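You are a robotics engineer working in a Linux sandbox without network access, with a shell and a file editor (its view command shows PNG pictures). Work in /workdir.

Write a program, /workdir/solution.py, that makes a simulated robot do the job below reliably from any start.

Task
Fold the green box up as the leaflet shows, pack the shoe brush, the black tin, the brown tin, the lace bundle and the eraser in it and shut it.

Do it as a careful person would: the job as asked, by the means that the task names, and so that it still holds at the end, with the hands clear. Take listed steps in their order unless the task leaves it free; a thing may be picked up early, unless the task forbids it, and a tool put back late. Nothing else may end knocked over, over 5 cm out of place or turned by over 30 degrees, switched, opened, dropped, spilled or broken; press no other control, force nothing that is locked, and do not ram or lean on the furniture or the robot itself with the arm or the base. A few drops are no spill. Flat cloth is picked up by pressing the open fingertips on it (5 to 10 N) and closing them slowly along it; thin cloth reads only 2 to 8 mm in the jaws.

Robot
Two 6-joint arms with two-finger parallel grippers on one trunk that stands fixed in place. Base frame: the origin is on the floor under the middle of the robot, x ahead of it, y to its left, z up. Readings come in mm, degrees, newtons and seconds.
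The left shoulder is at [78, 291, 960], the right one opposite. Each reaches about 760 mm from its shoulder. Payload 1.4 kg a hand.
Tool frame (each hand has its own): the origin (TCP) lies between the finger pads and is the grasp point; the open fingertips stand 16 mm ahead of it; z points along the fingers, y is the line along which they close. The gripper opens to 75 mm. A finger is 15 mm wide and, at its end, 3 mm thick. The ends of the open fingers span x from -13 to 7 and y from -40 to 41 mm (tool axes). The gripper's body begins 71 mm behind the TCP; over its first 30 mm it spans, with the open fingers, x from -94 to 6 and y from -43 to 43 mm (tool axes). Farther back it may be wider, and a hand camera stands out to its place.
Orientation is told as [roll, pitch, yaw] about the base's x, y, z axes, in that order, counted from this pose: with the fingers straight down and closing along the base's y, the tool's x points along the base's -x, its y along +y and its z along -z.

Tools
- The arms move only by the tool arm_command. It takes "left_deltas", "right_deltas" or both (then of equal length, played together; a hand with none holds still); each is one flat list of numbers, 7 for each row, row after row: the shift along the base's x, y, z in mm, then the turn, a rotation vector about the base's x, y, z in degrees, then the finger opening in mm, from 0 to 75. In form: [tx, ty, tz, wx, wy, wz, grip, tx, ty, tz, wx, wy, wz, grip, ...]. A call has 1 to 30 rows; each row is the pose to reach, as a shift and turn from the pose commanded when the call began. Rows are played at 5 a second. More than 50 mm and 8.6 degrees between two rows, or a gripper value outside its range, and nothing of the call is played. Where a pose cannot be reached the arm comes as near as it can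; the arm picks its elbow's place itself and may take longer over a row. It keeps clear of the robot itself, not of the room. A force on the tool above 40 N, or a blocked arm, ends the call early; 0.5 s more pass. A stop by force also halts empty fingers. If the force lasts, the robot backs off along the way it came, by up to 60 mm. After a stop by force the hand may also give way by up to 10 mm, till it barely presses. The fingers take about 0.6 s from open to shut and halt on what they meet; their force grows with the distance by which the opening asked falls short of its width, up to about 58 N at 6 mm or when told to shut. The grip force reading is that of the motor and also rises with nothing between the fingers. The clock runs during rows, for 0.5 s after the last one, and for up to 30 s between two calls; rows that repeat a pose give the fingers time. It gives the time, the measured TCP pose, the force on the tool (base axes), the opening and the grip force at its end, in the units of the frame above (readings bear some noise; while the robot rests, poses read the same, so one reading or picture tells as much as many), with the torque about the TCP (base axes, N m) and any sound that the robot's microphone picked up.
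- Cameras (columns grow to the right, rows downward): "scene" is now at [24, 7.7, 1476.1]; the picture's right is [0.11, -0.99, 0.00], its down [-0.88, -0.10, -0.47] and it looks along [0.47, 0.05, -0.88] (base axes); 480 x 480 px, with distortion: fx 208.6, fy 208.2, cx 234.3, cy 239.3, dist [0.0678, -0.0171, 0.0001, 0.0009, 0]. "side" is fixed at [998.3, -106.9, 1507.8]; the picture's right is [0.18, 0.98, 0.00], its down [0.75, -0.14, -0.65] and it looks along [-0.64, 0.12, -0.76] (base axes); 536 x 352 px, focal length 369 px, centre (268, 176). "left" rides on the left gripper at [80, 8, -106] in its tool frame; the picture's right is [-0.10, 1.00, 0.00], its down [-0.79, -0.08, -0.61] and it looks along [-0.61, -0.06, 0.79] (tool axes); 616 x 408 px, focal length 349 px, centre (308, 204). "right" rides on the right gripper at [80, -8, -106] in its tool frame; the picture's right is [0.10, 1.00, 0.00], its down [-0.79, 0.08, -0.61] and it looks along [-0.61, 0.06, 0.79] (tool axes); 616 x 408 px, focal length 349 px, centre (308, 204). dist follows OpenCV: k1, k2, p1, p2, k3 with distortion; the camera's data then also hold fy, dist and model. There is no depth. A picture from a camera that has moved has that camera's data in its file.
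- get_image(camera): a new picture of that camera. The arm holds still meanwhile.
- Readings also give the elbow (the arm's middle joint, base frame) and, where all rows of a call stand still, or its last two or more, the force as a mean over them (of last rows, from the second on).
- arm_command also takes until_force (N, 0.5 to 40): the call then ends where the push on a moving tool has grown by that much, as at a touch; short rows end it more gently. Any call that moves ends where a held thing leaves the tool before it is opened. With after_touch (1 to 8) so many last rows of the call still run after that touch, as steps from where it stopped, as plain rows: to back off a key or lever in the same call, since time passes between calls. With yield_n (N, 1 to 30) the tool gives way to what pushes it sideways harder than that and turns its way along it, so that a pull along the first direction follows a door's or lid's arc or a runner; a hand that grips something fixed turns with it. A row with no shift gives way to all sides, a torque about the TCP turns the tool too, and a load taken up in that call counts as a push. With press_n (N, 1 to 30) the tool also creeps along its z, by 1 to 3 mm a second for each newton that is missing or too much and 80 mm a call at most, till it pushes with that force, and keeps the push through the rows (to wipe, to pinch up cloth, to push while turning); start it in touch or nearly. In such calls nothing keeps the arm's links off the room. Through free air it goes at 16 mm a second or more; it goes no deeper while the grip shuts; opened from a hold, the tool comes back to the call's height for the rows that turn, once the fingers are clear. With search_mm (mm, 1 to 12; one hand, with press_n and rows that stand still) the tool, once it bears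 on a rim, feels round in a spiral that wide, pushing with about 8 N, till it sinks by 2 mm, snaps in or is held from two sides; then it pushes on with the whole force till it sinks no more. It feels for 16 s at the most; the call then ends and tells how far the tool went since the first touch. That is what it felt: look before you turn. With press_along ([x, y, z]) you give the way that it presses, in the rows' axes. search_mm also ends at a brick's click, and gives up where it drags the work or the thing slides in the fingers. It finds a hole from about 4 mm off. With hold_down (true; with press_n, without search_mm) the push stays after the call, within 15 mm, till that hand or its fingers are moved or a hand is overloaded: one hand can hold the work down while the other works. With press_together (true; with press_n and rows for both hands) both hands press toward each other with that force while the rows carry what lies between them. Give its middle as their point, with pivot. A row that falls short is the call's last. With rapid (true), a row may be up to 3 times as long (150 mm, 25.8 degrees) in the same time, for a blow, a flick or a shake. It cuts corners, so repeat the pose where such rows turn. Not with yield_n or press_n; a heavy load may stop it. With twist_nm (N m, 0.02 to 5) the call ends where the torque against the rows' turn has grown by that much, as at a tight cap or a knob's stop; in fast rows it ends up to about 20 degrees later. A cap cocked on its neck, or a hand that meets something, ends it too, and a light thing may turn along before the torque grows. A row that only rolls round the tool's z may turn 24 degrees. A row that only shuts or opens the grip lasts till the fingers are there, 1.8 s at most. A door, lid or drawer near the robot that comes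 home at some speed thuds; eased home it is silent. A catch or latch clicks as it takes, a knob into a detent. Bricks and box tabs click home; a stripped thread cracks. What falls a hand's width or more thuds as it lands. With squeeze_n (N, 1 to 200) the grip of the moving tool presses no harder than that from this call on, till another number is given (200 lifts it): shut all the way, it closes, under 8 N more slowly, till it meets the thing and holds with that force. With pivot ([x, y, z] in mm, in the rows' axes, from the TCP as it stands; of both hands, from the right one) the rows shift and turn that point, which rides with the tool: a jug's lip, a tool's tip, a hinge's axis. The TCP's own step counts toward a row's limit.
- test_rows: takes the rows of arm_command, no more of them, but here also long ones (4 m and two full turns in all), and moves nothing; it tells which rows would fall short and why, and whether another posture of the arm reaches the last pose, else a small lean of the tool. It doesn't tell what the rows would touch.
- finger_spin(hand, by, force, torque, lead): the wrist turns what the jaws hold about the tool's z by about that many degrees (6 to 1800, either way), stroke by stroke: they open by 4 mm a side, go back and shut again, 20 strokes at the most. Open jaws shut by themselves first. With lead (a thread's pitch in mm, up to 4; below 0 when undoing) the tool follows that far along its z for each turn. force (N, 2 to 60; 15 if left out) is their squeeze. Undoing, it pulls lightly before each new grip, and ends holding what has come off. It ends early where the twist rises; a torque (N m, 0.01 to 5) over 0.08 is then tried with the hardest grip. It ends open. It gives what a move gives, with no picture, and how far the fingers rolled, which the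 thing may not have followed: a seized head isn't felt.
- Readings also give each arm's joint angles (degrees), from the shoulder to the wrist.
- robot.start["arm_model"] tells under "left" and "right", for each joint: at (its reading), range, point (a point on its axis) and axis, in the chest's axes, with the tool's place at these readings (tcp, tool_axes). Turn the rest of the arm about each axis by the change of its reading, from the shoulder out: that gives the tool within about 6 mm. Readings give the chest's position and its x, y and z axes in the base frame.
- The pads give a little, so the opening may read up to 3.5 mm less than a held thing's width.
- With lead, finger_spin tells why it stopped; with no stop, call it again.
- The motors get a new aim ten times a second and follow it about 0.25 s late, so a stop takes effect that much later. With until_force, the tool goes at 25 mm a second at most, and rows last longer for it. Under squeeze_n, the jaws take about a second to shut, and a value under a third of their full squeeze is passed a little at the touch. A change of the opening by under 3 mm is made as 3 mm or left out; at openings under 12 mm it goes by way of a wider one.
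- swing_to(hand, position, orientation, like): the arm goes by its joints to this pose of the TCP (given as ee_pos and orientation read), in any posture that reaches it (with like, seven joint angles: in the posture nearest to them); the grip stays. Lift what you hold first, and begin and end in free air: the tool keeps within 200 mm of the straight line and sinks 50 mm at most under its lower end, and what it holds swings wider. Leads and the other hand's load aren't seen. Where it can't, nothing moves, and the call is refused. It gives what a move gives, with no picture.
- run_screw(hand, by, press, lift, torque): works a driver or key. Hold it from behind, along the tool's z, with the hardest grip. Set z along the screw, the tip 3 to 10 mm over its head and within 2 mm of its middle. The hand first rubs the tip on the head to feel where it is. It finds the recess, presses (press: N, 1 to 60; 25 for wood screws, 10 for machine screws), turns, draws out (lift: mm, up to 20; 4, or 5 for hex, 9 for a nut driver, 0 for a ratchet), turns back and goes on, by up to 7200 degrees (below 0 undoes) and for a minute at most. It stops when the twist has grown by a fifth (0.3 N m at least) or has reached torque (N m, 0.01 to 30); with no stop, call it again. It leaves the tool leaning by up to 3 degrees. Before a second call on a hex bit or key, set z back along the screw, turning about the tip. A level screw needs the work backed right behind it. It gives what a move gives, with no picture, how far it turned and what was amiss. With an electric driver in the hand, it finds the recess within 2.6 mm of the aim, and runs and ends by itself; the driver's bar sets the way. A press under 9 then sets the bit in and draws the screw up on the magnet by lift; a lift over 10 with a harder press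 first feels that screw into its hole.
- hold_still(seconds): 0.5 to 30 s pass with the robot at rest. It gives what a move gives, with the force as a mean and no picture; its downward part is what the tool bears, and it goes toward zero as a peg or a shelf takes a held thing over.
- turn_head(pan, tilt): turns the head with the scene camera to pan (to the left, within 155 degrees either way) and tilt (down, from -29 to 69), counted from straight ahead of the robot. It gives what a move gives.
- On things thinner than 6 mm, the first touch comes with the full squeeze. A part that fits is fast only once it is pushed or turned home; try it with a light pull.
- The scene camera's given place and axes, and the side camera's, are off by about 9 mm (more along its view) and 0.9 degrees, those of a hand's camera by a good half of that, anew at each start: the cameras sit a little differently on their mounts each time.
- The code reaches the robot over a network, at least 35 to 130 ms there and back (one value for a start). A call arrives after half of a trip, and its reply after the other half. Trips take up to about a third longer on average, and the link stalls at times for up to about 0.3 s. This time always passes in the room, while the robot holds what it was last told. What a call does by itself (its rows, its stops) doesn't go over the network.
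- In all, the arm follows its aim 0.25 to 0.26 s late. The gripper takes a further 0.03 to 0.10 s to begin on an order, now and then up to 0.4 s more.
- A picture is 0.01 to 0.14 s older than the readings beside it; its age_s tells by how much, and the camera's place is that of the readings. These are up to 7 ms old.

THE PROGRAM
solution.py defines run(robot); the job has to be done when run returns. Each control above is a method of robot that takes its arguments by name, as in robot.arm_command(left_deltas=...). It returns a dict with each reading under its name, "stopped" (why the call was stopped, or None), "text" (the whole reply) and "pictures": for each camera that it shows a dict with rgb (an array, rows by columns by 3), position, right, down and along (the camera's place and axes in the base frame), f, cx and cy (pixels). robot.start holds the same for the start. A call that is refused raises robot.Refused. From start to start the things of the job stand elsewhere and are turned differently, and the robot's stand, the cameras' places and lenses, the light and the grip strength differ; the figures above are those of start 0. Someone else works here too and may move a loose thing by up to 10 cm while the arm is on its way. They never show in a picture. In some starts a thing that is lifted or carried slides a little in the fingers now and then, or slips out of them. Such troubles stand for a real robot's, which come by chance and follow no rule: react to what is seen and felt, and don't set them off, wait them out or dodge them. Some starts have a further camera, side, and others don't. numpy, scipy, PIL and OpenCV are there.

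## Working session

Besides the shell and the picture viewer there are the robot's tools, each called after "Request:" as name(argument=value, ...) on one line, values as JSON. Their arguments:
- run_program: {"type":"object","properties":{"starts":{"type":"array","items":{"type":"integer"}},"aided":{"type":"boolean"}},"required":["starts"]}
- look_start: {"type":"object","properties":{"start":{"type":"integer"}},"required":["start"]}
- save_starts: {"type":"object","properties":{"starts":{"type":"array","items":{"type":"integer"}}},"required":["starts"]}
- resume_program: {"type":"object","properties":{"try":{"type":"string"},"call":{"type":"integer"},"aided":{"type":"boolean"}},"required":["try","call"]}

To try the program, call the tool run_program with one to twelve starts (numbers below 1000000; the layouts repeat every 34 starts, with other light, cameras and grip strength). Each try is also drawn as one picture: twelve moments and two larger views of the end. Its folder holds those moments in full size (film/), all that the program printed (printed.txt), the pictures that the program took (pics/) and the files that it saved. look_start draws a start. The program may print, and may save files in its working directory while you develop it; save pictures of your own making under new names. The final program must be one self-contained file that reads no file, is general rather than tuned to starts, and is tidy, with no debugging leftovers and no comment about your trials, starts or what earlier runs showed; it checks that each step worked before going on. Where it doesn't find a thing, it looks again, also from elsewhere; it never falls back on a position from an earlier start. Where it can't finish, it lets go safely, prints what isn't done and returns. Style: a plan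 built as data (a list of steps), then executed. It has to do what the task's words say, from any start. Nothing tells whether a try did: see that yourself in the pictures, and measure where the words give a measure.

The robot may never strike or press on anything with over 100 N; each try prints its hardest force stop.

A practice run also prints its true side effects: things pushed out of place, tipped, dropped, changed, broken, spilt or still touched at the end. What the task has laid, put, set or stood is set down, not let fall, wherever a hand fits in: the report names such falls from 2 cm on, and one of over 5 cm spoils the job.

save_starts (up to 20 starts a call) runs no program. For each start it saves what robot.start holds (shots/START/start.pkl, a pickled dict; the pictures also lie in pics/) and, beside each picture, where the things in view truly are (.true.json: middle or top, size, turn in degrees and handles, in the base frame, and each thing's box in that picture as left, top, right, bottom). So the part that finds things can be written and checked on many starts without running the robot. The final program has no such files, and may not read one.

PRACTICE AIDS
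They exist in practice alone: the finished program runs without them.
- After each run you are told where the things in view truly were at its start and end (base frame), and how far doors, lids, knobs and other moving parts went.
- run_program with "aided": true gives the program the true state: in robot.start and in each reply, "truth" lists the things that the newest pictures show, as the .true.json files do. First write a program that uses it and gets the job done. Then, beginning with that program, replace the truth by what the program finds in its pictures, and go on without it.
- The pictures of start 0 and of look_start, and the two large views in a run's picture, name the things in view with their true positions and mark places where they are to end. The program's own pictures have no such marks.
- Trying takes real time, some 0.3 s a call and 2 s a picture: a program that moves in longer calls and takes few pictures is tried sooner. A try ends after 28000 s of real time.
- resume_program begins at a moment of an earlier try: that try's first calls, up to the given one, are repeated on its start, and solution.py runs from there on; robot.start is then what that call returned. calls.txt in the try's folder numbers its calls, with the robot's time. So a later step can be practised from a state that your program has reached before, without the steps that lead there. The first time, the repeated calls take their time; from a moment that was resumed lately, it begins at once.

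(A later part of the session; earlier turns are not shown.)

```bash
cd /workdir; cat src/h_strokes.py
```

```text
# ---------------------------------------------------------------- the strokes


def settled(angle):
    """The angle to which a crease springs back after it was held at this one."""
    return np.interp(angle, [0, 13, 15.5, 20, 42, 64, 95, 146, 180], [0, .5, 1.4, 4.5, 18.5, 33, 55, 86.7, 107])


def morph(a, b, step):
    """The shapes on the way from one box to another."""
    most = max(abs(b.folds[name] - a.folds[name]) for name in PANELS)
    return [a.folded({name: a.folds[name] + (b.folds[name] - a.folds[name]) * t for name in PANELS})
            for t in spread(0, 1, step / most)]


def bent(box, name, angle, load, squeeze):
    """The box with a panel pushed to an angle at the far edge; the creases on the way to that edge give a little."""
    give = min(angle - box.folds[name], 20) * load
    give *= .5 + .0045 * squeeze * min(give, 15)
    more = {"front": {"top": 1, "inner": .9}}.get(name, {})
    return box.folded({name: angle, **{other: box.folds[other] + share * give for other, share in more.items()}})


@stroke
def spanning(box, name, v, flip, lean):
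    """One finger stands on the base while the other one squeezes the edge of a flat side; the hand tilts and bends it up."""
    out, axis, top = PANELS[name][1], box.crease(name)[1], 28
    outward, stand = box.R @ out, box.place(89 * out + (0, v, CARD))
    level = attitude(-Z, flip * axis) @ rot(-lean * Y)
    side = np.sign(dot(level[:, 1], outward))
    move = Move(family(name) + ["base"], abs(lean) / 3)

    def add(part, angle, press, pull=0, moment=0., grip=None, height=0):
        now = box.folded({name: angle})
        chord = now.on(name, 154.4 * out + (0, v, -CARD / 2)) - stand
        R = rot(atan2(chord[2], dot(chord, outward)) * axis) @ level
        tip = np.array([6.5 * np.sign(lean), -side * (grip or norm(chord)) / 2, 16])
        move.add(part, now, stand + height * Z, R, grip or 50, -press * Z - pull * outward, tip, moment * axis)

    flat, rest = np.clip(box.folds[name], 0, 3), settled(top)
    for part, press, height in (("near", 0, 30), ("press", 0, 5), ("press", 3, 0), ("press", 22, 0)):
        add(part, flat, press, 0, -.016 * press, 75, height)
    add("squeeze", flat, 22, 2, -.3)
    for angle in spread(flat + 2, top, 2):
        add("lift", angle, 22, 5, min(.026 * (angle - flat), .26))
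    for angle in spread(top, rest, 6)[1:]:
        add("ease", angle, 14, 0, .2 * (angle - rest) / (top - rest))
    add("open", rest, 2, grip=75)
    add("away", rest, 0, grip=75, height=45)
    return move


def span_moves(box, name):
    return [spanning(box, name, v, flip, lean) for v in (-70, -35, 0, 35, 70) for flip in (1, -1) for lean in (0, 12, -12, 24)]


@stroke
def lifting(box, name, leaf, spot, flip, skew, lean, stages):
    """A finger's pad pushes the edge of a flat panel and lifts it by friction.

    Each stage bends the crease farther, lets it spring back and so leaves the finger more room under the edge.
    """
    out, spot, grip = PANELS[leaf][1], np.array([*spot, -CARD / 2]), 50
    outward = box.R @ out
    R = attitude(-Z * cos(8) - outward * sin(8), flip * cross(Z, outward) * cos(skew) - outward * sin(skew))
    R = R @ rot(-lean * Y)
    side = np.sign(dot(R[:, 1], outward))
    pad = (RIM + grip / 2 * Y) * [1, side, 1]
    end = np.array([6.5 * np.sign(lean or skew), side * grip / 2, 16])
    move = Move(family(name) + ["base"], .3 * skew + .3 * abs(lean))
    move.add("near", box, box.on(leaf, spot) + 9 * outward + 35 * Z, R, grip, tip=end)
    stages = [(top, squeeze) for top, squeeze in stages[:-1] if settled(top) + 2 > box.folds[name]] + [stages[-1]]
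    for stage, (top, squeeze) in enumerate(stages):
        edge = box.on(leaf, spot)
        depth = np.clip(edge[2] - TABLE, 0, 12)
        down = -3 * Z * (depth < 12)
        for part, shift, force in (("sink", 9 * outward + 6 * Z, 0 * Z), ("sink", 8 * outward + 2 * Z, 0 * Z),
                                   ("sink", 7 * outward, down / 3), ("sink", 7 * outward, down), ("meet", 7 * outward, down),
                                   ("meet", 0 * Z, down - squeeze * outward), ("meet", 0 * Z, down / 3 - squeeze * outward)):
            move.add(f"{part} {stage}", box, edge - depth * Z + shift, R, grip, force, end)

        def push(part, angle, load):
            now = bent(box, name, angle, load, squeeze)
            axes, p = now.frames[leaf][0], now.on(leaf, spot)
            tip = end - depth * Z
            if axes[2, 2] < 0:
                p, tip = meeting(now, leaf, now.on(leaf, spot - depth * out), R, pad, axes[:, 2])
            force = folding_force(now, name, p, load * resistance(box, name, angle))
            origin, axis = now.crease(name)
            force -= squeeze * np.interp(angle, [25, 65], [1, 0]) * unit(p - origin - dot(p - origin, axis) * axis)
            move.add(part, now, p, R, grip, force, tip)

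        for angle in spread(box.folds[name], top, top / 12 + 1.5):
            push(f"lift {stage}", angle, 1)
        rest = settled(top)
        for angle in spread(top, rest + 3.5 - 23 * (top > 100), top / 8 + 2)[1:]:
            push(f"ease {stage}", angle, max((angle - rest) / (top - rest), 0) * .8)
        box = box.folded({name: rest})
        p, R, grip, _ = move.ways[-1]
        move.add(f"ease {stage}", move.boxes[-1], p, R, grip, tip=0 * Z)
        move.add(f"ease {stage}", box, p + 10 * outward, R, grip, tip=0 * Z)
    box = box.folded({ear: -14 for ear in family(name) if "ear" in ear})
    move.add("away", box, p + 15 * outward + 40 * Z, R, grip, tip=0 * Z)
    return move


STANCES = [(0, 0), (12, 0), (24, 0), (0, 20), (15, 20), (0, -18)]   # the skew and the lean of a lifting finger


def side_moves(box, name):
    return [lifting(box, name, name, (PANELS[name][1][0] * 154.4, v), flip, *stance, ((153, 6),))
            for v in (-70, -35, 0, 35, 70) for flip in (1, -1) for stance in STANCES]


def front_moves(box):
    return [lifting(box, "front", "inner", (u, -203.3), flip, *stance, ((13.5, 8.5), (42, 4), (88, 3)))
            for u in (-85, -25, 25, 85) for flip in (1, -1) for stance in STANCES if stance[0] < 20]


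@stroke
def pinching(box, name, spot, heading, flip, top, steady, brushes=()):
    """The fingers pinch a panel at a spot, pointing along a heading in its plane, and turn it about its crease.

    Meanwhile the other creases stand as in `steady`, and the fingers may brush some other panels.
    """
    heading, spot = np.array([cos(heading), sin(heading), 0]), np.array([*spot, 0])
    relative = attitude(heading, flip * cross(Z, heading))
    move = Move([name, *brushes], max(146 - top, 0) / 5)

    def add(part, now, grip, load=0., back=0):
        p, moment = now.on(name, spot - back * heading), load * resistance(box, name, now.folds[name])
        move.add(part, now, p, now.frames[name][0] @ relative, grip, tip=8 * Z, moment=moment * now.crease(name)[1])

    add("near", box, 30, back=45)
    add("meet", box, 30)
    add("shut", box, 0)
    folded, rest = box.folded({**steady, name: top}), box.folded({name: settled(top)})
    for now in morph(box, folded, 8):
        add("fold", now, 0, 1)
    for now in morph(folded, rest, 10)[1:]:
        add("ease", now, 0, .8 * (now.folds[name] - settled(top)) / (top - settled(top)))
    add("open", move.boxes[-1], 20)
    add("away", move.boxes[-1], 20, back=45)
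    return move


def ear_moves(box, name):
    """Where the wrist cannot roll all the way, an ear is folded in two strokes."""
    side, out = PANELS[name][:2]
    s, e = PANELS[side][1][0], out[1]
    return [pinching(box, name, (s * 143, e * 132), atan2(e * sin(slant), -s * cos(slant)), flip, top, {side: 87})
            for slant in (0, -15, 15) for flip in (1, -1) for top in (146, 120, 95) if top > box.folds[name] / .595 + 20]


@stroke
def rolling(box, u, flip, slant, helpers):
    """The back and then the tip of one finger roll the front wall's flap over the ears; both fingers pinch it home."""
    inward, along = box.R @ Y, box.R @ X
    R = attitude(-Z * cos(slant) + along * sin(slant), flip * along)
    side, spot = np.sign(dot(R[:, 1], inward)), np.array([u, -190, -CARD / 2])
    move = Move(family("front") + ["base", "left front ear", "right front ear"], abs(slant) / 10)
    rest, move.helpers = [box.folds[name] for name in ("front", "top", "inner")], helpers
    shapes = np.array([rest, [90, rest[1] + 10, rest[2] + 8], [90, 45, 15], [90, 75, 15], [90, 90, 30], [90, 90, 60], [90, 90, 88]])

    def push(part, stage, load=1, off=0, up=0):
        front, top, inner = (np.interp(stage, range(len(shapes)), column) for column in shapes.T)
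        now = box.folded(dict(front=front, top=top, inner=inner))
        normal, spot_now = now.frames["inner"][0][:, 2], now.on("inner", spot)
        grip = 58 if stage < 4 else dot(spot_now - box.origin, inward) + np.interp(stage, [4, 4.5], [99, 93])
        p, tip = meeting(now, "inner", spot_now, R, (RIM + grip / 2 * Y) * [1, side, 1], normal)
        force = load * normal * np.interp(stage, [0, 1, 1.3, 2, 6], [0, 2.7, 5, 7, 7.5])
        force[:2] *= np.interp(stage, [4, 4.5], [1, 0])
        move.add(part, now, p - off * inward + up * Z, R, grip, force, tip)

    push("near", 0, 0, 12, 40)
    push("push", 0, 0, 12)
    for stage in spread(0, 4, .25):
        push("push", stage)
    for stage in spread(4, 6, .25)[1:]:
        push("roll", stage)
    now = move.boxes[-1]
    for part, grip, height in (("pinch", 0, 17), ("open", 25, 17), ("away", 25, 80)):
        move.add(part, now, box.place((u, -88, height)), R, grip)
    return move


def roll_moves(box):
    helpers = ridge_moves(box.folded(dict(front=90, top=90, inner=88)))
    return [rolling(box, u, flip, slant, helpers) for u in (-65, -35, 35, 65) for flip in (1, -1) for slant in (-20, 0, 20) if -flip * u < 50]


@stroke
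def ridging(box, u, lean, flip, twist):
    """Shut fingers press the ridge of the rolled front wall down, so that its tabs drop into their slots."""
    R = box.R @ attitude(-Z * cos(lean) + X * sin(lean), flip * Y * cos(twist) + X * sin(twist))
    move = Move(family("front") + ["left front ear", "right front ear"], abs(twist) / 5 + abs(lean) / 10)
    for part, height, force in (("near", 28, 0), ("press", 4, 0), ("press", 0, 4), ("press", 0, 24), ("harder", 0, 29),
                                ("away", 0, 0), ("away", 30, 0)):
        move.add(part, box, box.place((u, -87, 56 + height)), R, 0, -force * Z, lowest(R, fingers(0)))
    return move


def ridge_moves(box):
    return [ridging(box, u, lean, flip, twist) for u in (-80, -50, 50, 80) for lean in (-10, 0, 12, 25) * np.sign([-u])
            for flip in (1, -1) for twist in (-30, 0, 30)]


@stroke
def carrying(box, course, wall, along, slant, flip):
    """The fingers pinch a wall from above and lead the box along a course of places and folds."""
    boxes = [Box(*(where + (box.where - course[0][0]) * share), {**box.folds, **folds})
             for (where, folds), share in zip(course, np.linspace(1, 0, len(course)))]
    out, distance = PANELS[wall][1:3]
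    heading = -out * cos(slant) + cross(Z, out) * sin(slant)
    spot = out * (distance + 21) + cross(Z, out) * along + 3.5 * Z * (wall == "front")
    relative = attitude(heading, flip * cross(Z, heading))
    touches = family(wall) + ["base", "left front ear", "right front ear"] if wall == "front" else [wall]
    move = Move(touches, 8 * (wall == "front"))

    def add(part, now, grip, back=0):
        tipped = np.clip(now.folds["base"] / 20, 0, 1) * (now.folds["base"] + 1 > now.folds["back"])
        moment = tipped * resistance(boxes[0], "back", now.folds["back"])
        p = now.on(wall, spot - back * heading) + 2 * Z * (part == "carry")
        move.add(part, now, p, now.frames[wall][0] @ relative, grip, -2.5 * moment * Z, TIP, -moment * now.R[:, 0])

    add("near", boxes[0], 30, 55)
    add("meet", boxes[0], 30)
    add("shut", boxes[0], 0)
    for box in boxes:
        add("carry", box, 0)
    top = np.argmax([box.folds["base"] for box in boxes])
    move.parts["there"], move.parts["back"] = move.parts["carry"][:top + 1], move.parts["carry"][top:]
    add("open", boxes[-1], 30)
    add("away", boxes[-1], 30, 55)
    return move


def carry_moves(box, course, slants=(-30, -15, 0, 15, 30), spots=(-40, 0, 40)):
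    return [carrying(box, course, wall, along, slant, flip) for wall in ("left", "right", "front") if box.folds[wall] > 70
            for along in spots for slant in slants for flip in (1, -1)]


def tipping(box, top=80):
    """The folds with which the tray is tipped onto its back wall (progress 0 to 1) and set down again (1 to 2)."""
    rest = settled(.87 * top) - 3
    up = [((a / top) ** 1.3, {"base": a, "back": max(a, box.folds["back"])}) for a in spread(0, top, 10)]
    down = [(1 + max(1 - a / rest, 0), {"base": a, "back": max(a, rest)})
            for a in np.r_[spread(top, rest, 15)[1:], spread(rest, 0, 8)[1:]]]
    progress, folds = zip(*up, *down)
    return np.array(progress), folds


@stroke
def swinging(box, leaf, spot, flip, slant, lean, end):
    """The pad of an open finger pushes the lid up and over by its far edge, and lets it spring back."""
    R = box.R @ rot(lean * X) @ attitude(-Z * cos(slant) + X * sin(slant), flip * X)
    side, spot, backward = np.sign(dot(R[:, 1], box.R[:, 1])), np.array([*spot, -CARD / 2]), box.R[:, 1]
    move = Move(family("back") + ["base"], abs(slant) / 10 + (60 - end) / 4)

    def push(part, back, lid, load=0., shift=0):
        now = box.folded(dict(back=back, lid=lid))
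        p, tip = now.on(leaf, spot), np.array([0, side * 37.5, -4])
        if back + lid > 90 + lean:
            p, tip = now.on(leaf, spot - 20 * Y), tip + 20 * Z
        move.add(part, now, p + shift, R, 75, folding_force(now, "lid", p, load * .3), tip)

    back, lid = box.folds["back"], box.folds["lid"]
    push("near", back, lid, shift=12 * backward - 45 * R[:, 2])
    push("push", back, lid, shift=12 * backward)
    for t in np.linspace(0, 1, 9):
        push("push", back + (90 - back) * t, lid + 13 * t, .8 * t ** .5)
    for angle in spread(lid + 13, end, 8)[1:]:
        push("push", 90, angle, 1)
    for t in np.linspace(0, 1, 9)[1:]:
        push("ease", 90 - 45 * t, end + (settled(end) - 3 - end) * t, .8 * (1 - t))
    push("away", 45, settled(end) - 3, shift=20 * backward)
    push("away", 45, settled(end) - 3, shift=20 * backward + 45 * Z)
    return move


def swing_moves(box):
    return [swinging(box, "tuck", (u, 362), flip, slant, lean, end) for u in (-60, 0, 60) for flip in (1, -1)
            for slant in (-20, 0, 20) for lean in (-20, 0) for end in (60, 40)]


def wing_moves(box, name):
    """Near the end of the fold only slanted fingers have room between the wing and the lid."""
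    s = PANELS[name][1][0]
    return [pinching(box, name, (s * 136, 289), -90 - s * slant, flip, top, {**steady, "tuck": -25 * (top > 140)}, ["tuck", "lid"])
            for top, flip, slants in ((162, -s, (8, 20, 35, 60)), (162, s, (24, 40, 60)), (100, -s, (0, 30, 50)), (100, s, (0, 20)))
            for slant in slants for steady in ({}, {"back": 65}, {"back": 85}) if top > box.folds[name] / .595 + 20]


def tuck_moves(box):
    return [pinching(box, "tuck", (side * u, 345), side * slant - 90, flip, top, steady) for flip in (1, -1) for side in (1, -1)
            for u, slant in ((-40, 40), (0, 40), (0, 15), (40, 20)) for top in (146, 130, 116) for steady in ({}, {"back": 24})]


@stroke
def shutting(box, u, flip, slant, lean):
    """One finger pushes the lid over and down while the other one hooks the tuck in behind the front wall."""
    move = Move(family("back") + ["base"], abs(slant) / 10)
    backward = box.R[:, 1]

    def push(part, back, lid, tuck=None, force=None, shift=0, tilt=None):
        now = box.folded(dict(back=back, lid=lid, tuck=tuck or box.folds["tuck"]))
        tilt = np.interp(back + lid, [60, 150], [lean, 24]) if tilt is None else tilt
        R = box.R @ rot(tilt * X) @ attitude(-Z * cos(slant) + X * sin(slant), flip * X)
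        side, grip = np.sign(dot(R[:, 1], backward)), move.ways[-1][2] if move.ways else 75
        p, depth = now.on("lid", (u, 317.5, -CARD / 2)), 42
        if back + lid > 90 + tilt:
            p, depth = now.on("lid", (u, 317.5 - 42, -CARD / 2)), 0
        if tuck:
            normal = now.frames["tuck"][0][:, 2]
            grip = min(dot(p - now.on("tuck", (u, 340, -CARD / 2)), normal) / dot(side * R[:, 1], normal), 75)
        force = folding_force(now, "lid", p, .27) if force is None else force
        move.add(part, now, p + shift, R, grip, force, np.array([0, side * grip / 2, 16 - depth]))

    back, lid = box.folds["back"], box.folds["lid"]
    push("near", back, lid, None, 0 * Z, 16 * backward + 75 * (Z * cos(lean) - backward * sin(lean)))
    push("over", back, lid, None, 0 * Z, 16 * backward)
    for t in np.linspace(0, 1, 9):
        push("over", back + (90 - back) * t, lid + 18 * t)
    for angle in spread(lid + 18, 58, 6)[1:]:
        push("over", 90, angle)
    move.held = len(move.ways)
    push("hook", 90, 64)
    for angle, tuck in ((68, 85), (71, 95), (74, 102)):
        push("hook", 90, angle, tuck)
    push("enter", 90, 77, 104, -4 * Z)
    push("enter", 90, 79, 104, -7 * Z)
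    push("down", 90, 79, None, -5 * Z, tilt=14)
    for angle, tilt in ((82, 5), (86, -5), (90, -12)):
        push("down", 90, angle, None, -5 * Z, tilt=tilt)
    push("press", 90, 90, None, -14 * Z, tilt=-12)
    push("away", 90, 90, None, 0 * Z, tilt=-12)
    push("away", 90, 90, None, 0 * Z, 50 * Z, -12)
    return move


def shut_moves(box):
    return [shutting(box, u, flip, slant, lean) for u in (-50, 0, 50) for flip in (1, -1) for slant in (0, -15, 15) for lean in (-30, -10)]
```

```bash
cd /workdir; cat src/i_packing.py src/j_job.py
```

```text
# ---------------------------------------------------------------- packing

DOWN = attitude(-Z, -X)
GRIP = np.array([-2, 0, 8.])   # the point of the tool that lies in the middle of a held thing
SQUEEZE = 20
# Where the goods go in the tray (u, v, yaw); they leave room for the fingers, the lid's wings and its tuck.
ARRANGEMENTS = [dict(zip(GOODS, np.array(slots) * [side, 1, 1])) for side in (1, -1) for slots in (
    [(-28, -36, 0), (-57, 33, 0), (6, 33, 0), (64, 35, 90), (60, -36, 0)],
    [(-28, -36, 0), (-57, 33, 0), (6, 33, 0), (64, -22, 90), (60, 52, 0)])]
Grips = collections.namedtuple("Grips", "score width offset lean tilt R middle height")


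@functools.cache
def stances(name, spare):
    """The ways to hold one of the goods that lies at the origin, with the fingers opened by so much more than it is wide.

    Also gives the openings, and points along the fingers' edges. A far thing is taken higher up, so that the hand can
    lean more before its camera meets the table.
    """
    length, width, height, _ = GOODS[name]
    turns = range(0, 360, 10 if length == width else 90 if length < 60 else 180)
    offsets = np.array([0, -.25, .25, -.5, .5]) * (length - 40) if length > 60 else (0, -7)
    tilts = (0,) if length == width else (0, -7, 7, -14, 14)
    leans = [(lean, 0) for lean in range(-14, 50, 7)] + [(53, 0), (56, 0), (56, 5), (58, 5)]
    turn, offset, tilt, lean, up = np.array([(*a, *b) for a in itertools.product(turns, offsets, tilts) for b in leans], float).T
    R = yawed(turn) @ rot(tilt[:, None] * X) @ rot(-lean[:, None] * Y) @ DOWN
    held = np.where(turn % 180, length, width)
    opening = np.minimum(held + spare, 75)
    points = (fingers(0)[::4] + np.sign(fingers(9)[::4] * Y) * opening[:, None, None] / 2 - GRIP) @ R.swapaxes(1, 2)
    over, middle = 2.5 + up - points[..., 2].min(1), offset[:, None] * yawed(turn)[..., 0]
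    score = np.minimum(3 * (height - 6 - up - (opening + held) / 2 * sin(abs(tilt))), 30)
    return Grips(score, held, offset, lean, tilt, R, middle, over), opening, points + (middle + over[:, None] * Z)[:, None]


def above(p, R):
    """The place to which a thing is lifted, a little way back along the fingers."""
    return p + 75 * Z - 12 * R[..., 2]


def around(box, goods, name):
    """The walls of the tray and the other goods, as obstacles."""
    return box.blocks(["base"]) + [as_block(other, *where) for other, where in goods.items() if other != name]


class Packer(Folder):
    """Puts the goods into the tray."""

    arrangement = ARRANGEMENTS[0]

    def grips(self, hand, name, place, yaw, spare, blocks):
        """The ways in which a hand can hold one of the goods that lies at a place."""
        (score, held, offset, lean, tilt, R, middle, over), opening, points = stances(name, spare)
        R, middle = yawed(yaw) @ R, place + middle @ yawed(yaw).T
        p = middle + over[:, None] * Z - R @ GRIP
        a = hand.solve(np.array([p, above(p, R), p + 15 * Z - 55 * R[..., 2]]), R)
        score = np.minimum(score, 3 * hand.room(a).min(0))
        good = score > 0
        balls = hand.balls(a[:, good], opening[good])
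        near = [block for block in blocks if distances(place, [block]) < 120] + [COLUMN]
        score[good] = np.min([score[good], gaps(balls, self.room).min((0, 2)) - 5, tucked(balls).min(0) - 15,
                              gaps(balls, blocks)[..., FINGERS:].min((0, 2)),
                              2 * gaps(balls, [self.board, TABLETOP])[..., FINGERS:].min((0, 2)) + 4,
                              4 * distances(place + points[good] @ yawed(yaw).T, near).min(-1) - 4], 0)
        score *= 1 - abs(tilt) / 90 - abs(offset) / 2.5 / GOODS[name][0] - abs(lean - 10) / 300
        return Grips(*(part[score > 0] for part in (score, held, offset, lean, tilt, R, middle, over)))

    def transfer(self, name, slot, box, goods, hands=None):
        """The best way to bring one of the goods to a slot: score, hand, width held, and the waypoints here and there."""
        best, blocks = (0, None), around(box, goods, name)
        for hand in hands or self.hands:
            here = self.grips(hand, name, *goods[name], 18, blocks)
            if here.score.max(initial=0) <= best[0]:
                continue
            there = self.grips(hand, name, box.place((*slot[:2], CARD)), box.yaw + slot[2], 9, blocks)
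            width, offset, lean, tilt = (abs(a[:, None] - b) for a, b in zip(here[1:5], there[1:5]))
            level = 30 - 99 * (width + offset) - (lean * GOODS[name][0] / 240) ** 2 - (tilt / 2.5) ** 2
            scores = np.minimum(np.minimum(here.score[:, None], there.score), level)
            scores += (scores > 0) * (here.score[:, None] + there.score + level) / 20
            if scores.max(initial=0) > best[0]:
                i, j = np.unravel_index(scores.argmax(), scores.shape)
                best = scores[i, j], (hand, here.width[i], *((grips.middle[k] + here.height[i] * Z, grips.R[k])
                                                             for grips, k in ((here, i), (there, j))))
        return best

    def rate_arrangement(self, slots, names, box):
        """How much room the hands have while they pack these goods in this way, as far as they get."""
        goods, total = self.lying(box), 0
        for name in names:
            score = self.transfer(name, slots[name], box, goods)[0]
            if score <= 0:
                break
            goods[name] = box.place((*slots[name][:2], CARD)), box.yaw + slots[name][2]
            total += np.sqrt(18 * min(score, 18))
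        return total / len(names)

    def packed(self, name):
        """Whether one of the goods lies in the tray, clear of where the wings and the tuck come down."""
        if name not in self.goods or not self.goods[name][0]:
            return False
        u, v, _ = outline(name, *self.goods[name][1:]).T
        return abs(u).max() < 94 and v.min() > -70 and v.max() < 94

    def fetch(self, name, slot):
        """Bring a hand over one of the goods, look at it from there and choose how to move it."""
        for _ in range(3):
            before = self.lying()
            plan = self.transfer(name, slot, self.box, before)[1]
            if not plan:
                raise Trouble(f"the hands find no room to pack the {name}")
            hand, _, (p, R), (q, Q) = plan
            over, other = hand.posture(way(p + 15 * Z - 55 * R[:, 2], R, 75, tip=GRIP)), self.other(hand)
            swept = hand.balls(np.linspace(over[0], hand.posture(way(above(q, Q), Q, 75, tip=GRIP))[0], 8), 75.)
            self.travel({other: self.aside(other, swept, [self.box]), hand: over}, around(self.box, before, None))
            if not self.spot(self.picture(hand.name), name, before[name][0], 30, .25, .3):
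                self.find_goods([name])
            elif cdist(outline(name, *before[name]), outline(name, *self.lying()[name])).min(1).max() < 18:
                return self.transfer(name, slot, self.box, self.lying(), [hand])[1] or plan
        raise Trouble(f"the {name} does not lie still")

    def set_down(self, hand, p, R, width):
        """Set a held thing down with a light push and let go of it."""
        self.move({hand: [way(q, R, 0, tip=GRIP) for q in (above(p, R), p + 25 * Z)]}, 16, rest=0)
        self.move({hand: [way(p + 2 * Z, R, 0, tip=GRIP), way(p, R, 0, -3 * Z, GRIP)]}, 7, rest=2)
        self.carrying = False
        self.grasp(hand, min(width + 9, 75), squeeze_n=200)
        self.move({hand: [way(q, R, hand.grip, tip=GRIP) for q in (p + 3 * Z, above(p, R))]}, 16)

    def put(self, name):
        slot, box = self.arrangement[name], self.box
        hand, width, (p, R), (q, Q) = self.fetch(name, slot)
        opening, goods = min(width + 18, 75), self.lying()
        blocks = [(middle, axes, half + GOODS[name][0] / 5) for middle, axes, half in around(box, goods, name)]
        self.move({hand: [way(p + 25 * Z, R, opening, tip=GRIP), way(p, R, opening, tip=GRIP)]}, 9, rest=2)
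        self.grasp(hand, 0, squeeze_n=SQUEEZE)
        self.furnish(but=name)
        if abs(hand.opening - width + 1.5) > 6:
            raise Trouble(f"the fingers did not get hold of the {name}")
        self.carrying = True
        try:
            self.move({hand: [way(above(p, R), R, 0, tip=GRIP)]}, 16)
            self.travel({hand: hand.posture(way(above(q, Q), Q, 0, tip=GRIP))}, blocks, parking=False)
            self.glance()
            turn = self.box.R @ box.R.T
            self.set_down(hand, self.box.origin + turn @ (q - box.origin), turn @ Q, width)
        except Trouble:
            if self.carrying and hand.opening > width / 2:
                self.travel({hand: hand.posture(way(above(p, R), R, 0, tip=GRIP))}, blocks, parking=False)
                self.set_down(hand, p, R, width)
            raise
        self.goods[name] = True, np.r_[slot[:2], CARD], slot[2]
        self.find_goods([name])
# ---------------------------------------------------------------- the steps

# Where the free hand may press the box down (u, v, height).
FRONT_SPOTS = [(u, v, CARD) for u in (-60, -20, 20, 60) for v in (-40, 0, 40)]
TRAY_SPOTS = [(u, v, CARD) for u in (-45, 0, 45) for v in (-35, 10)]
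RIM_SPOTS = [(u, v, 54.5) for u in (-101.5, 101.5) for v in (-60, -30, 20)]
SHUT_SPOTS = [spot for spot in RIM_SPOTS if spot[1] < 0] + [(u, -89, 56) for u in (-90, -60, 60, 90)]


class Job(Packer):
    """The steps of the leaflet. Each leaves in `box` what it expects; a look afterwards tells how it went."""

    def touch(self, hand):
        """Press on the blank's base in postures that differ much; gives the readings and the points of the tool that touch."""
        room, _, spots, turns = self.holds(hand, [(0, -50, CARD), (0, 50, CARD)], -9 * Z, [self.box])
        good = (room > room.max(initial=0) - 10) & (PRESSES[turns, 2, 2] < -.85)
        holds, touches = list(zip(spots[good], turns[good])), []
        postures = [hand.posture(pressing(self.box, hold, height=40))[0] for hold in holds]
        for _ in range(2 * bool(holds)):
            i = cdist(postures, [hand.target]).argmax() if touches else cdist(postures, [hand.target]).argmin()
            self.travel({hand: (postures[i], 0)})
            with contextlib.suppress(Trouble):
                self.press({hand: holds[i]}, 9)
                touches.append((hand.actual() - hand.misreading(hand.read), PRESS_TIPS[holds[i][1]]))
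            self.lift_off({hand: holds[i]})
        self.stand_back()
        return touches

    def measure(self):
        """Find the blank and the furniture, and measure the arms and the cameras on the blank."""
        self.note_furniture(self.find_box())
        views = {hand: self.study(hand) for hand in self.hands}
        before, scene = self.box, self.find_box()
        if norm(self.box.where - before.where) > 5 or min(map(len, views.values())) < 5:
            raise Trouble("the blank was not seen well, or has been moved")
        self.box = calibrate(views, dict.fromkeys(self.hands, ()), before)
        self.box = calibrate(views, {hand: self.touch(hand) for hand in self.hands}, before)
        locate(scene, self.box)
        eye, axes = scene.given
        self.head = (scene.eye - eye) @ axes, axes.T @ scene.axes
        self.note_furniture(scene)

    def get_ready(self):
        for _ in range(4):
            try:
                self.measure()
                self.see()
                return self.find_board()
            except Trouble as trouble:
                print(f"getting ready: {trouble}")
                self.back_off()
        raise Trouble("could not get ready")

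    def start(self, make, spots, press, need=12):
        """Begin the best of some moves, after shifting the box if the hands have too little room where it stands."""
        moves = make(self.box)
        score, *choice = self.choose(moves, self.box.where, spots, press)
        if score < need:
            better, place = self.survey(moves, spots, press)
            if better > score + 3:
                self.shift(place)
                score, *choice = self.choose(make(self.box), self.box.where, spots, press)
        return self.begin(*choice, press)

    def shift(self, place):
        """Slide the flat blank to a place, or lead it there by a wall, with a new grip whenever the wrist runs out."""
        if max(self.box.folds["left"], self.box.folds["right"]) < 70:
            self.slide(*place)
            return self.look()
        for _ in range(4):
            here = self.box.where
            for share in (1, .6, .35):
                change = share * (place - here)
                moves = carry_moves(self.box, [(here + change * t, {}) for t in spread(0, 1, 25 / max(norm(change * [1, 1, 4]), 25))])
                if self.choose(moves, here)[0] > 8:
                    break
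            self.carry(moves)
            self.look()
            if share == 1:
                return

    def pinch(self, hand, move, thickness):
        self.work(hand, move.parts["meet"], 12)
        self.grasp(hand, 0, squeeze_n=200)
        if abs(hand.opening - thickness + 1) > thickness / 2.2:
            raise Trouble("the fingers did not get hold of the card")

    def let_go(self, hand, move):
        self.carrying, self.box = False, move.boxes[-1]
        self.work(hand, move.parts["open"], rest=3, squeeze_n=200)
        self.work(hand, move.parts["away"], 14)
        self.unhold()

    def carry(self, moves):
        hand, move = self.begin(*self.choose(moves, self.box.where)[1:])
        self.pinch(hand, move, 10 if "front" in move.touches else CARD)
        self.carrying = True
        if len(move.parts["there"]) > 1:
            self.work(hand, move.parts["there"], 14)
            self.wait(8)
        self.work(hand, move.parts["back"], 14)
        self.let_go(hand, move)

    def lift(self, make, spots):
        hand, move = self.start(make, spots, 15, 14)
        count, shift = sum(part.startswith("lift") for part in move.parts), 0
        for stage in range(count):
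            sink, lift = move.parts[f"sink {stage}"], move.parts[f"lift {stage}"]
            self.work(hand, sink, 8, shift)
            if sink[-1][3].any():
                shift -= hand.lag() * Z
            self.work(hand, move.parts[f"meet {stage}"], 8, shift)
            self.work(hand, lift, 5.5, shift)
            if stage == count - 1:
                self.insist(hand, lift[-1], shift)
                self.wait(8)
            elif norm(hand.lag()) > 24:
                raise Trouble("the finger slipped off the card's edge")
            self.work(hand, move.parts[f"ease {stage}"], 9, shift)
        self.box = move.boxes[-1]
        self.work(hand, move.parts["away"], 14)
        self.unhold()

    def insist(self, hand, waypoint, shift):
        """Push harder while the card holds the finger back."""
        p, R, grip, wrench = waypoint
        for _ in range(3):
            force = norm(wrench[:3])
            behind = dot(hand.lag(), wrench[:3]) / force
            if behind < 3 or force > 12:
                break
            wrench = wrench * (1 + min(.4 * behind, 3.5) / force)
            self.work(hand, [(p, R, grip, wrench)], 5, shift, rest=2)

    def fold(self, make, spots, press, need=12):
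        hand, move = self.start(make, spots, press, need)
        self.pinch(hand, move, CARD)
        self.work(hand, move.parts["fold"], 9)
        self.wait(8)
        self.work(hand, move.parts["ease"], 12)
        self.let_go(hand, move)

    def start_side(self, name):
        hand, move = self.start(lambda box: span_moves(box, name), None, 0)
        self.work(hand, move.parts["press"], 4, rest=2)
        self.work(hand, move.parts["squeeze"], rest=7, squeeze_n=14)
        self.work(hand, move.parts["lift"], 5)
        self.wait(5)
        self.work(hand, move.parts["ease"])
        self.let_go(hand, move)

    def raise_side(self, name):
        inward = -PANELS[name][1][0]
        self.lift(lambda box: side_moves(box, name), [(inward * u, v, CARD) for u in (0, 40) for v in (-60, -20, 20, 60)])

    def fold_ear(self, name):
        rows = (0, 50, 118, 190) if "front" in name else (0, -50, -118 * (self.box.folds["front"] < 2))
        self.fold(lambda box: ear_moves(box, name), [(u, v, CARD) for u in (-65, -20, 20, 65) for v in rows], 8)

    def raise_front(self, _):
        self.lift(front_moves, FRONT_SPOTS)

    def roll_over(self, hand, push):
        """Push the front wall's flap over the ears, easing off each time that it catches on them."""
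        self.work(hand, push[:13], 6)
        (p, R, grip, wrench), goal = push[11], 13
        for _ in range(20):
            self.work(hand, [push[goal]], 6)
            behind = -hand.lag()[2]
            if behind > 6.5:
                self.work(hand, [(p, R, grip, .3 * wrench)], 6)
            elif goal == len(push) - 1:
                return
            goal = min(goal + (behind < 11), len(push) - 1)
        raise Trouble("the flap does not get past the ears")

    def lock_front(self, _):
        self.clicks = 0
        hand, move = self.start(roll_moves, FRONT_SPOTS, 15)
        self.roll_over(hand, move.parts["push"])
        self.work(hand, move.parts["roll"], 6)
        self.work(hand, move.parts["pinch"], 6, rest=4)
        if not 6 < hand.opening < 13:
            raise Trouble("the fingers did not get hold of the front wall")
        self.box, other = move.boxes[-1], self.other(hand)
        self.unhold()
        ridge = self.helper(hand, move, self.box.where, {})[1].anew(self.box)
        self.travel({other: other.posture(ridge.ways[0])}, parking=False)
        for part in ("press", "harder", "press", "harder"):
            if not self.clicks:
                self.grasp(hand, 0)
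                self.work(other, ridge.parts[part], 5, rest=3)
                self.grasp(hand, 20)
        self.work(hand, move.parts["away"], 12)
        self.work(other, ridge.parts["away"], 10)

    def tipping_plan(self, starts):
        """The best score, start and move for tipping the tray from one of these places.

        A course gives the box's place at the start, when it is tipped and at the end: it slides meanwhile, so that
        neither the tray nor the lid nor the hand meets anything.
        """
        box, random = self.box, self.random
        progress, folds = tipping(box)
        shapes = [box.folded(f) for f in folds]

        def places(courses, steps):
            return interp1d(range(3), courses, axis=1)(progress[steps])

        def clear(courses):
            free = 25 - norm(np.diff(courses, axis=1, prepend=box.where + 0 * courses[:, :1]) * [1, 1, 2]).sum(1) / 100
            for k in range(len(shapes) - 1, -1 if len(starts) > 1 else 2, -1):
                good = free > 0
                free[good] = np.minimum(free[good], 3 * self.space([shapes[k]], places(courses[good], k)))
            return free

        def rate(courses, hand, move):
            scores = self.rate(hand, move, places(courses, np.clip(move.kept - 3, 0, len(shapes) - 1)))[0]
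            return np.minimum(scores * .6 ** self.tried[move.name], clear(courses) if len(courses) < 99 else room)

        legs = random.normal(size=(5000, 3, 3)) * [60, 80, 35] * random.uniform(size=(5000, 3, 1)) * [[0], [2], [1.5]]
        courses = random.choice(starts, 5000)[:, None] + np.cumsum(legs, 1)
        room = clear(courses)
        courses, room = (part[np.argsort(-np.minimum(room, 12), kind="stable")[:250]] for part in (courses, room))
        moves = carry_moves(box, [(box.where, f) for f in folds], range(-45, 46, 15), (-60, -35, 0, 35, 60))
        for move in moves:
            move.kept = np.r_[0, 2:len(move.ways) - 2:2, len(move.ways) - 1]
        rated = [(rate(courses, hand, move), hand, move) for move in moves for hand in self.hands]
        found = []
        for scores, hand, move in sorted(rated, key=lambda r: -r[0].max())[:6]:
            course = courses[scores.argmax()]
            for size in (25, 20, 14, 10, 6, 4):
                near = np.r_[[course], course + size * random.normal(size=(50, 3, 3)) * [1, 1, .4] * [[len(starts) > 1], [1], [1]]]
                scores = rate(near, hand, move)
                course = near[scores.argmax()]
            start, course = course[0], list(zip(places(course[None], slice(None))[0], folds))
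            move = carrying(Box(*start, box.folds), course, *move.arguments[1:])
            found.append((min(scores.max(), self.choose([move], start)[0]), start, move))
        return max(found, key=lambda plan: plan[0])

    def raise_back(self, _):
        """Tip the tray onto its back wall, after shifting it if there is too little room for that where it stands."""
        score, _, move = self.tipping_plan(self.box.where[None])
        if score < 10:
            better, place, other = self.tipping_plan(self.places(self.box.where, 190, 400))
            if better > score + 3:
                self.shift(place)
                move = other.anew(self.box)
        self.carry([move])

    def raise_lid(self, _):
        hand, move = self.start(swing_moves, TRAY_SPOTS + RIM_SPOTS, 12)
        self.work(hand, move.parts["push"], 14)
        self.wait(8)
        self.box = move.boxes[-1]
        self.work(hand, move.parts["ease"] + move.parts["away"], 16)
        self.unhold()

    def fold_wing(self, name):
        self.fold(lambda box: wing_moves(box, name), TRAY_SPOTS, 11, 9)

    def fold_tuck(self, _):
        self.fold(tuck_moves, TRAY_SPOTS + RIM_SPOTS, 12)

    def arrange(self, names):
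        """Choose how the goods go into the tray, and shift the tray if the hands cannot fill it where it stands."""
        box = self.box
        choices = ARRANGEMENTS if len(names) == len(GOODS) else [self.arrangement]

        def plan(place, slots):
            return self.rate_arrangement(slots, names, Box(*place, box.folds)) - norm((place - box.where) * [1, 1, 3]) / 120, place, slots

        def best(plans):
            return max(plans, key=lambda plan: plan[0])

        here = there = best(plan(box.where, slots) for slots in choices)
        for size in (190, 190, 190, 60, 30):
            if there[0] < 17 - size / 100 and here[0] < 13.5:
                places = self.places(box.where if size > 100 else there[1], size, 200)[:20]
                there = best([there] + [plan(place, choices[i % len(choices)] if size > 100 else there[2]) for i, place in enumerate(places)])
                there = best(plan(there[1], slots) for slots in choices)
        _, place, self.arrangement = there if there[0] > here[0] + .5 else here
        if place is not box.where:
            self.shift(place)

    def pack(self, name):
        self.find_goods([other for other in GOODS if other not in self.goods or other == name])
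        self.furnish()
        if not self.packed(name):
            self.arrange([other for other in GOODS if not self.packed(other)])
            self.put(name)

    def shut(self, _):
        hand, move = self.start(shut_moves, SHUT_SPOTS, 12)
        self.work(hand, move.parts["over"], 12, rest=2)
        self.box = move.boxes[move.held - 1]
        self.unhold()
        other = self.other(hand)
        self.travel({other: self.aside(other, move.swept(hand), move.keys[4])}, parking=False)
        for part in ("hook", "enter", "down", "press"):
            self.work(hand, move.parts[part], 8, rest=2)
        self.wait(8)
        self.box = move.boxes[-1]
        self.work(hand, move.parts["away"], 10)

    def back_off(self):
        """Let go, and draw the hands back from what they touch; shut fingers that hold the box down leave last."""
        self.carrying = False
        for hand in sorted(self.hands, key=lambda hand: -hand.opening):
            if self.hold and hand is self.hold[0]:
                self.hold = None
            p, R = hand.pose(hand.actual())
            grip = min(hand.opening + 18, 75) if hand.opening > .8 or hand.grip else 0
            near = self.box and self.clearance(hand, hand.actual(), grip, self.box.blocks()) < 15
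            for out in (unit(Z - 2 * R[:, 2]), -R[:, 2], Z) if near else ():
                with contextlib.suppress(Trouble):
                    self.work(hand, [(p, R, grip, np.zeros(6))], rest=3)
                    self.work(hand, [(p + 55 * out, R, grip, np.zeros(6))], 12)
                    break
        self.hold = None
```

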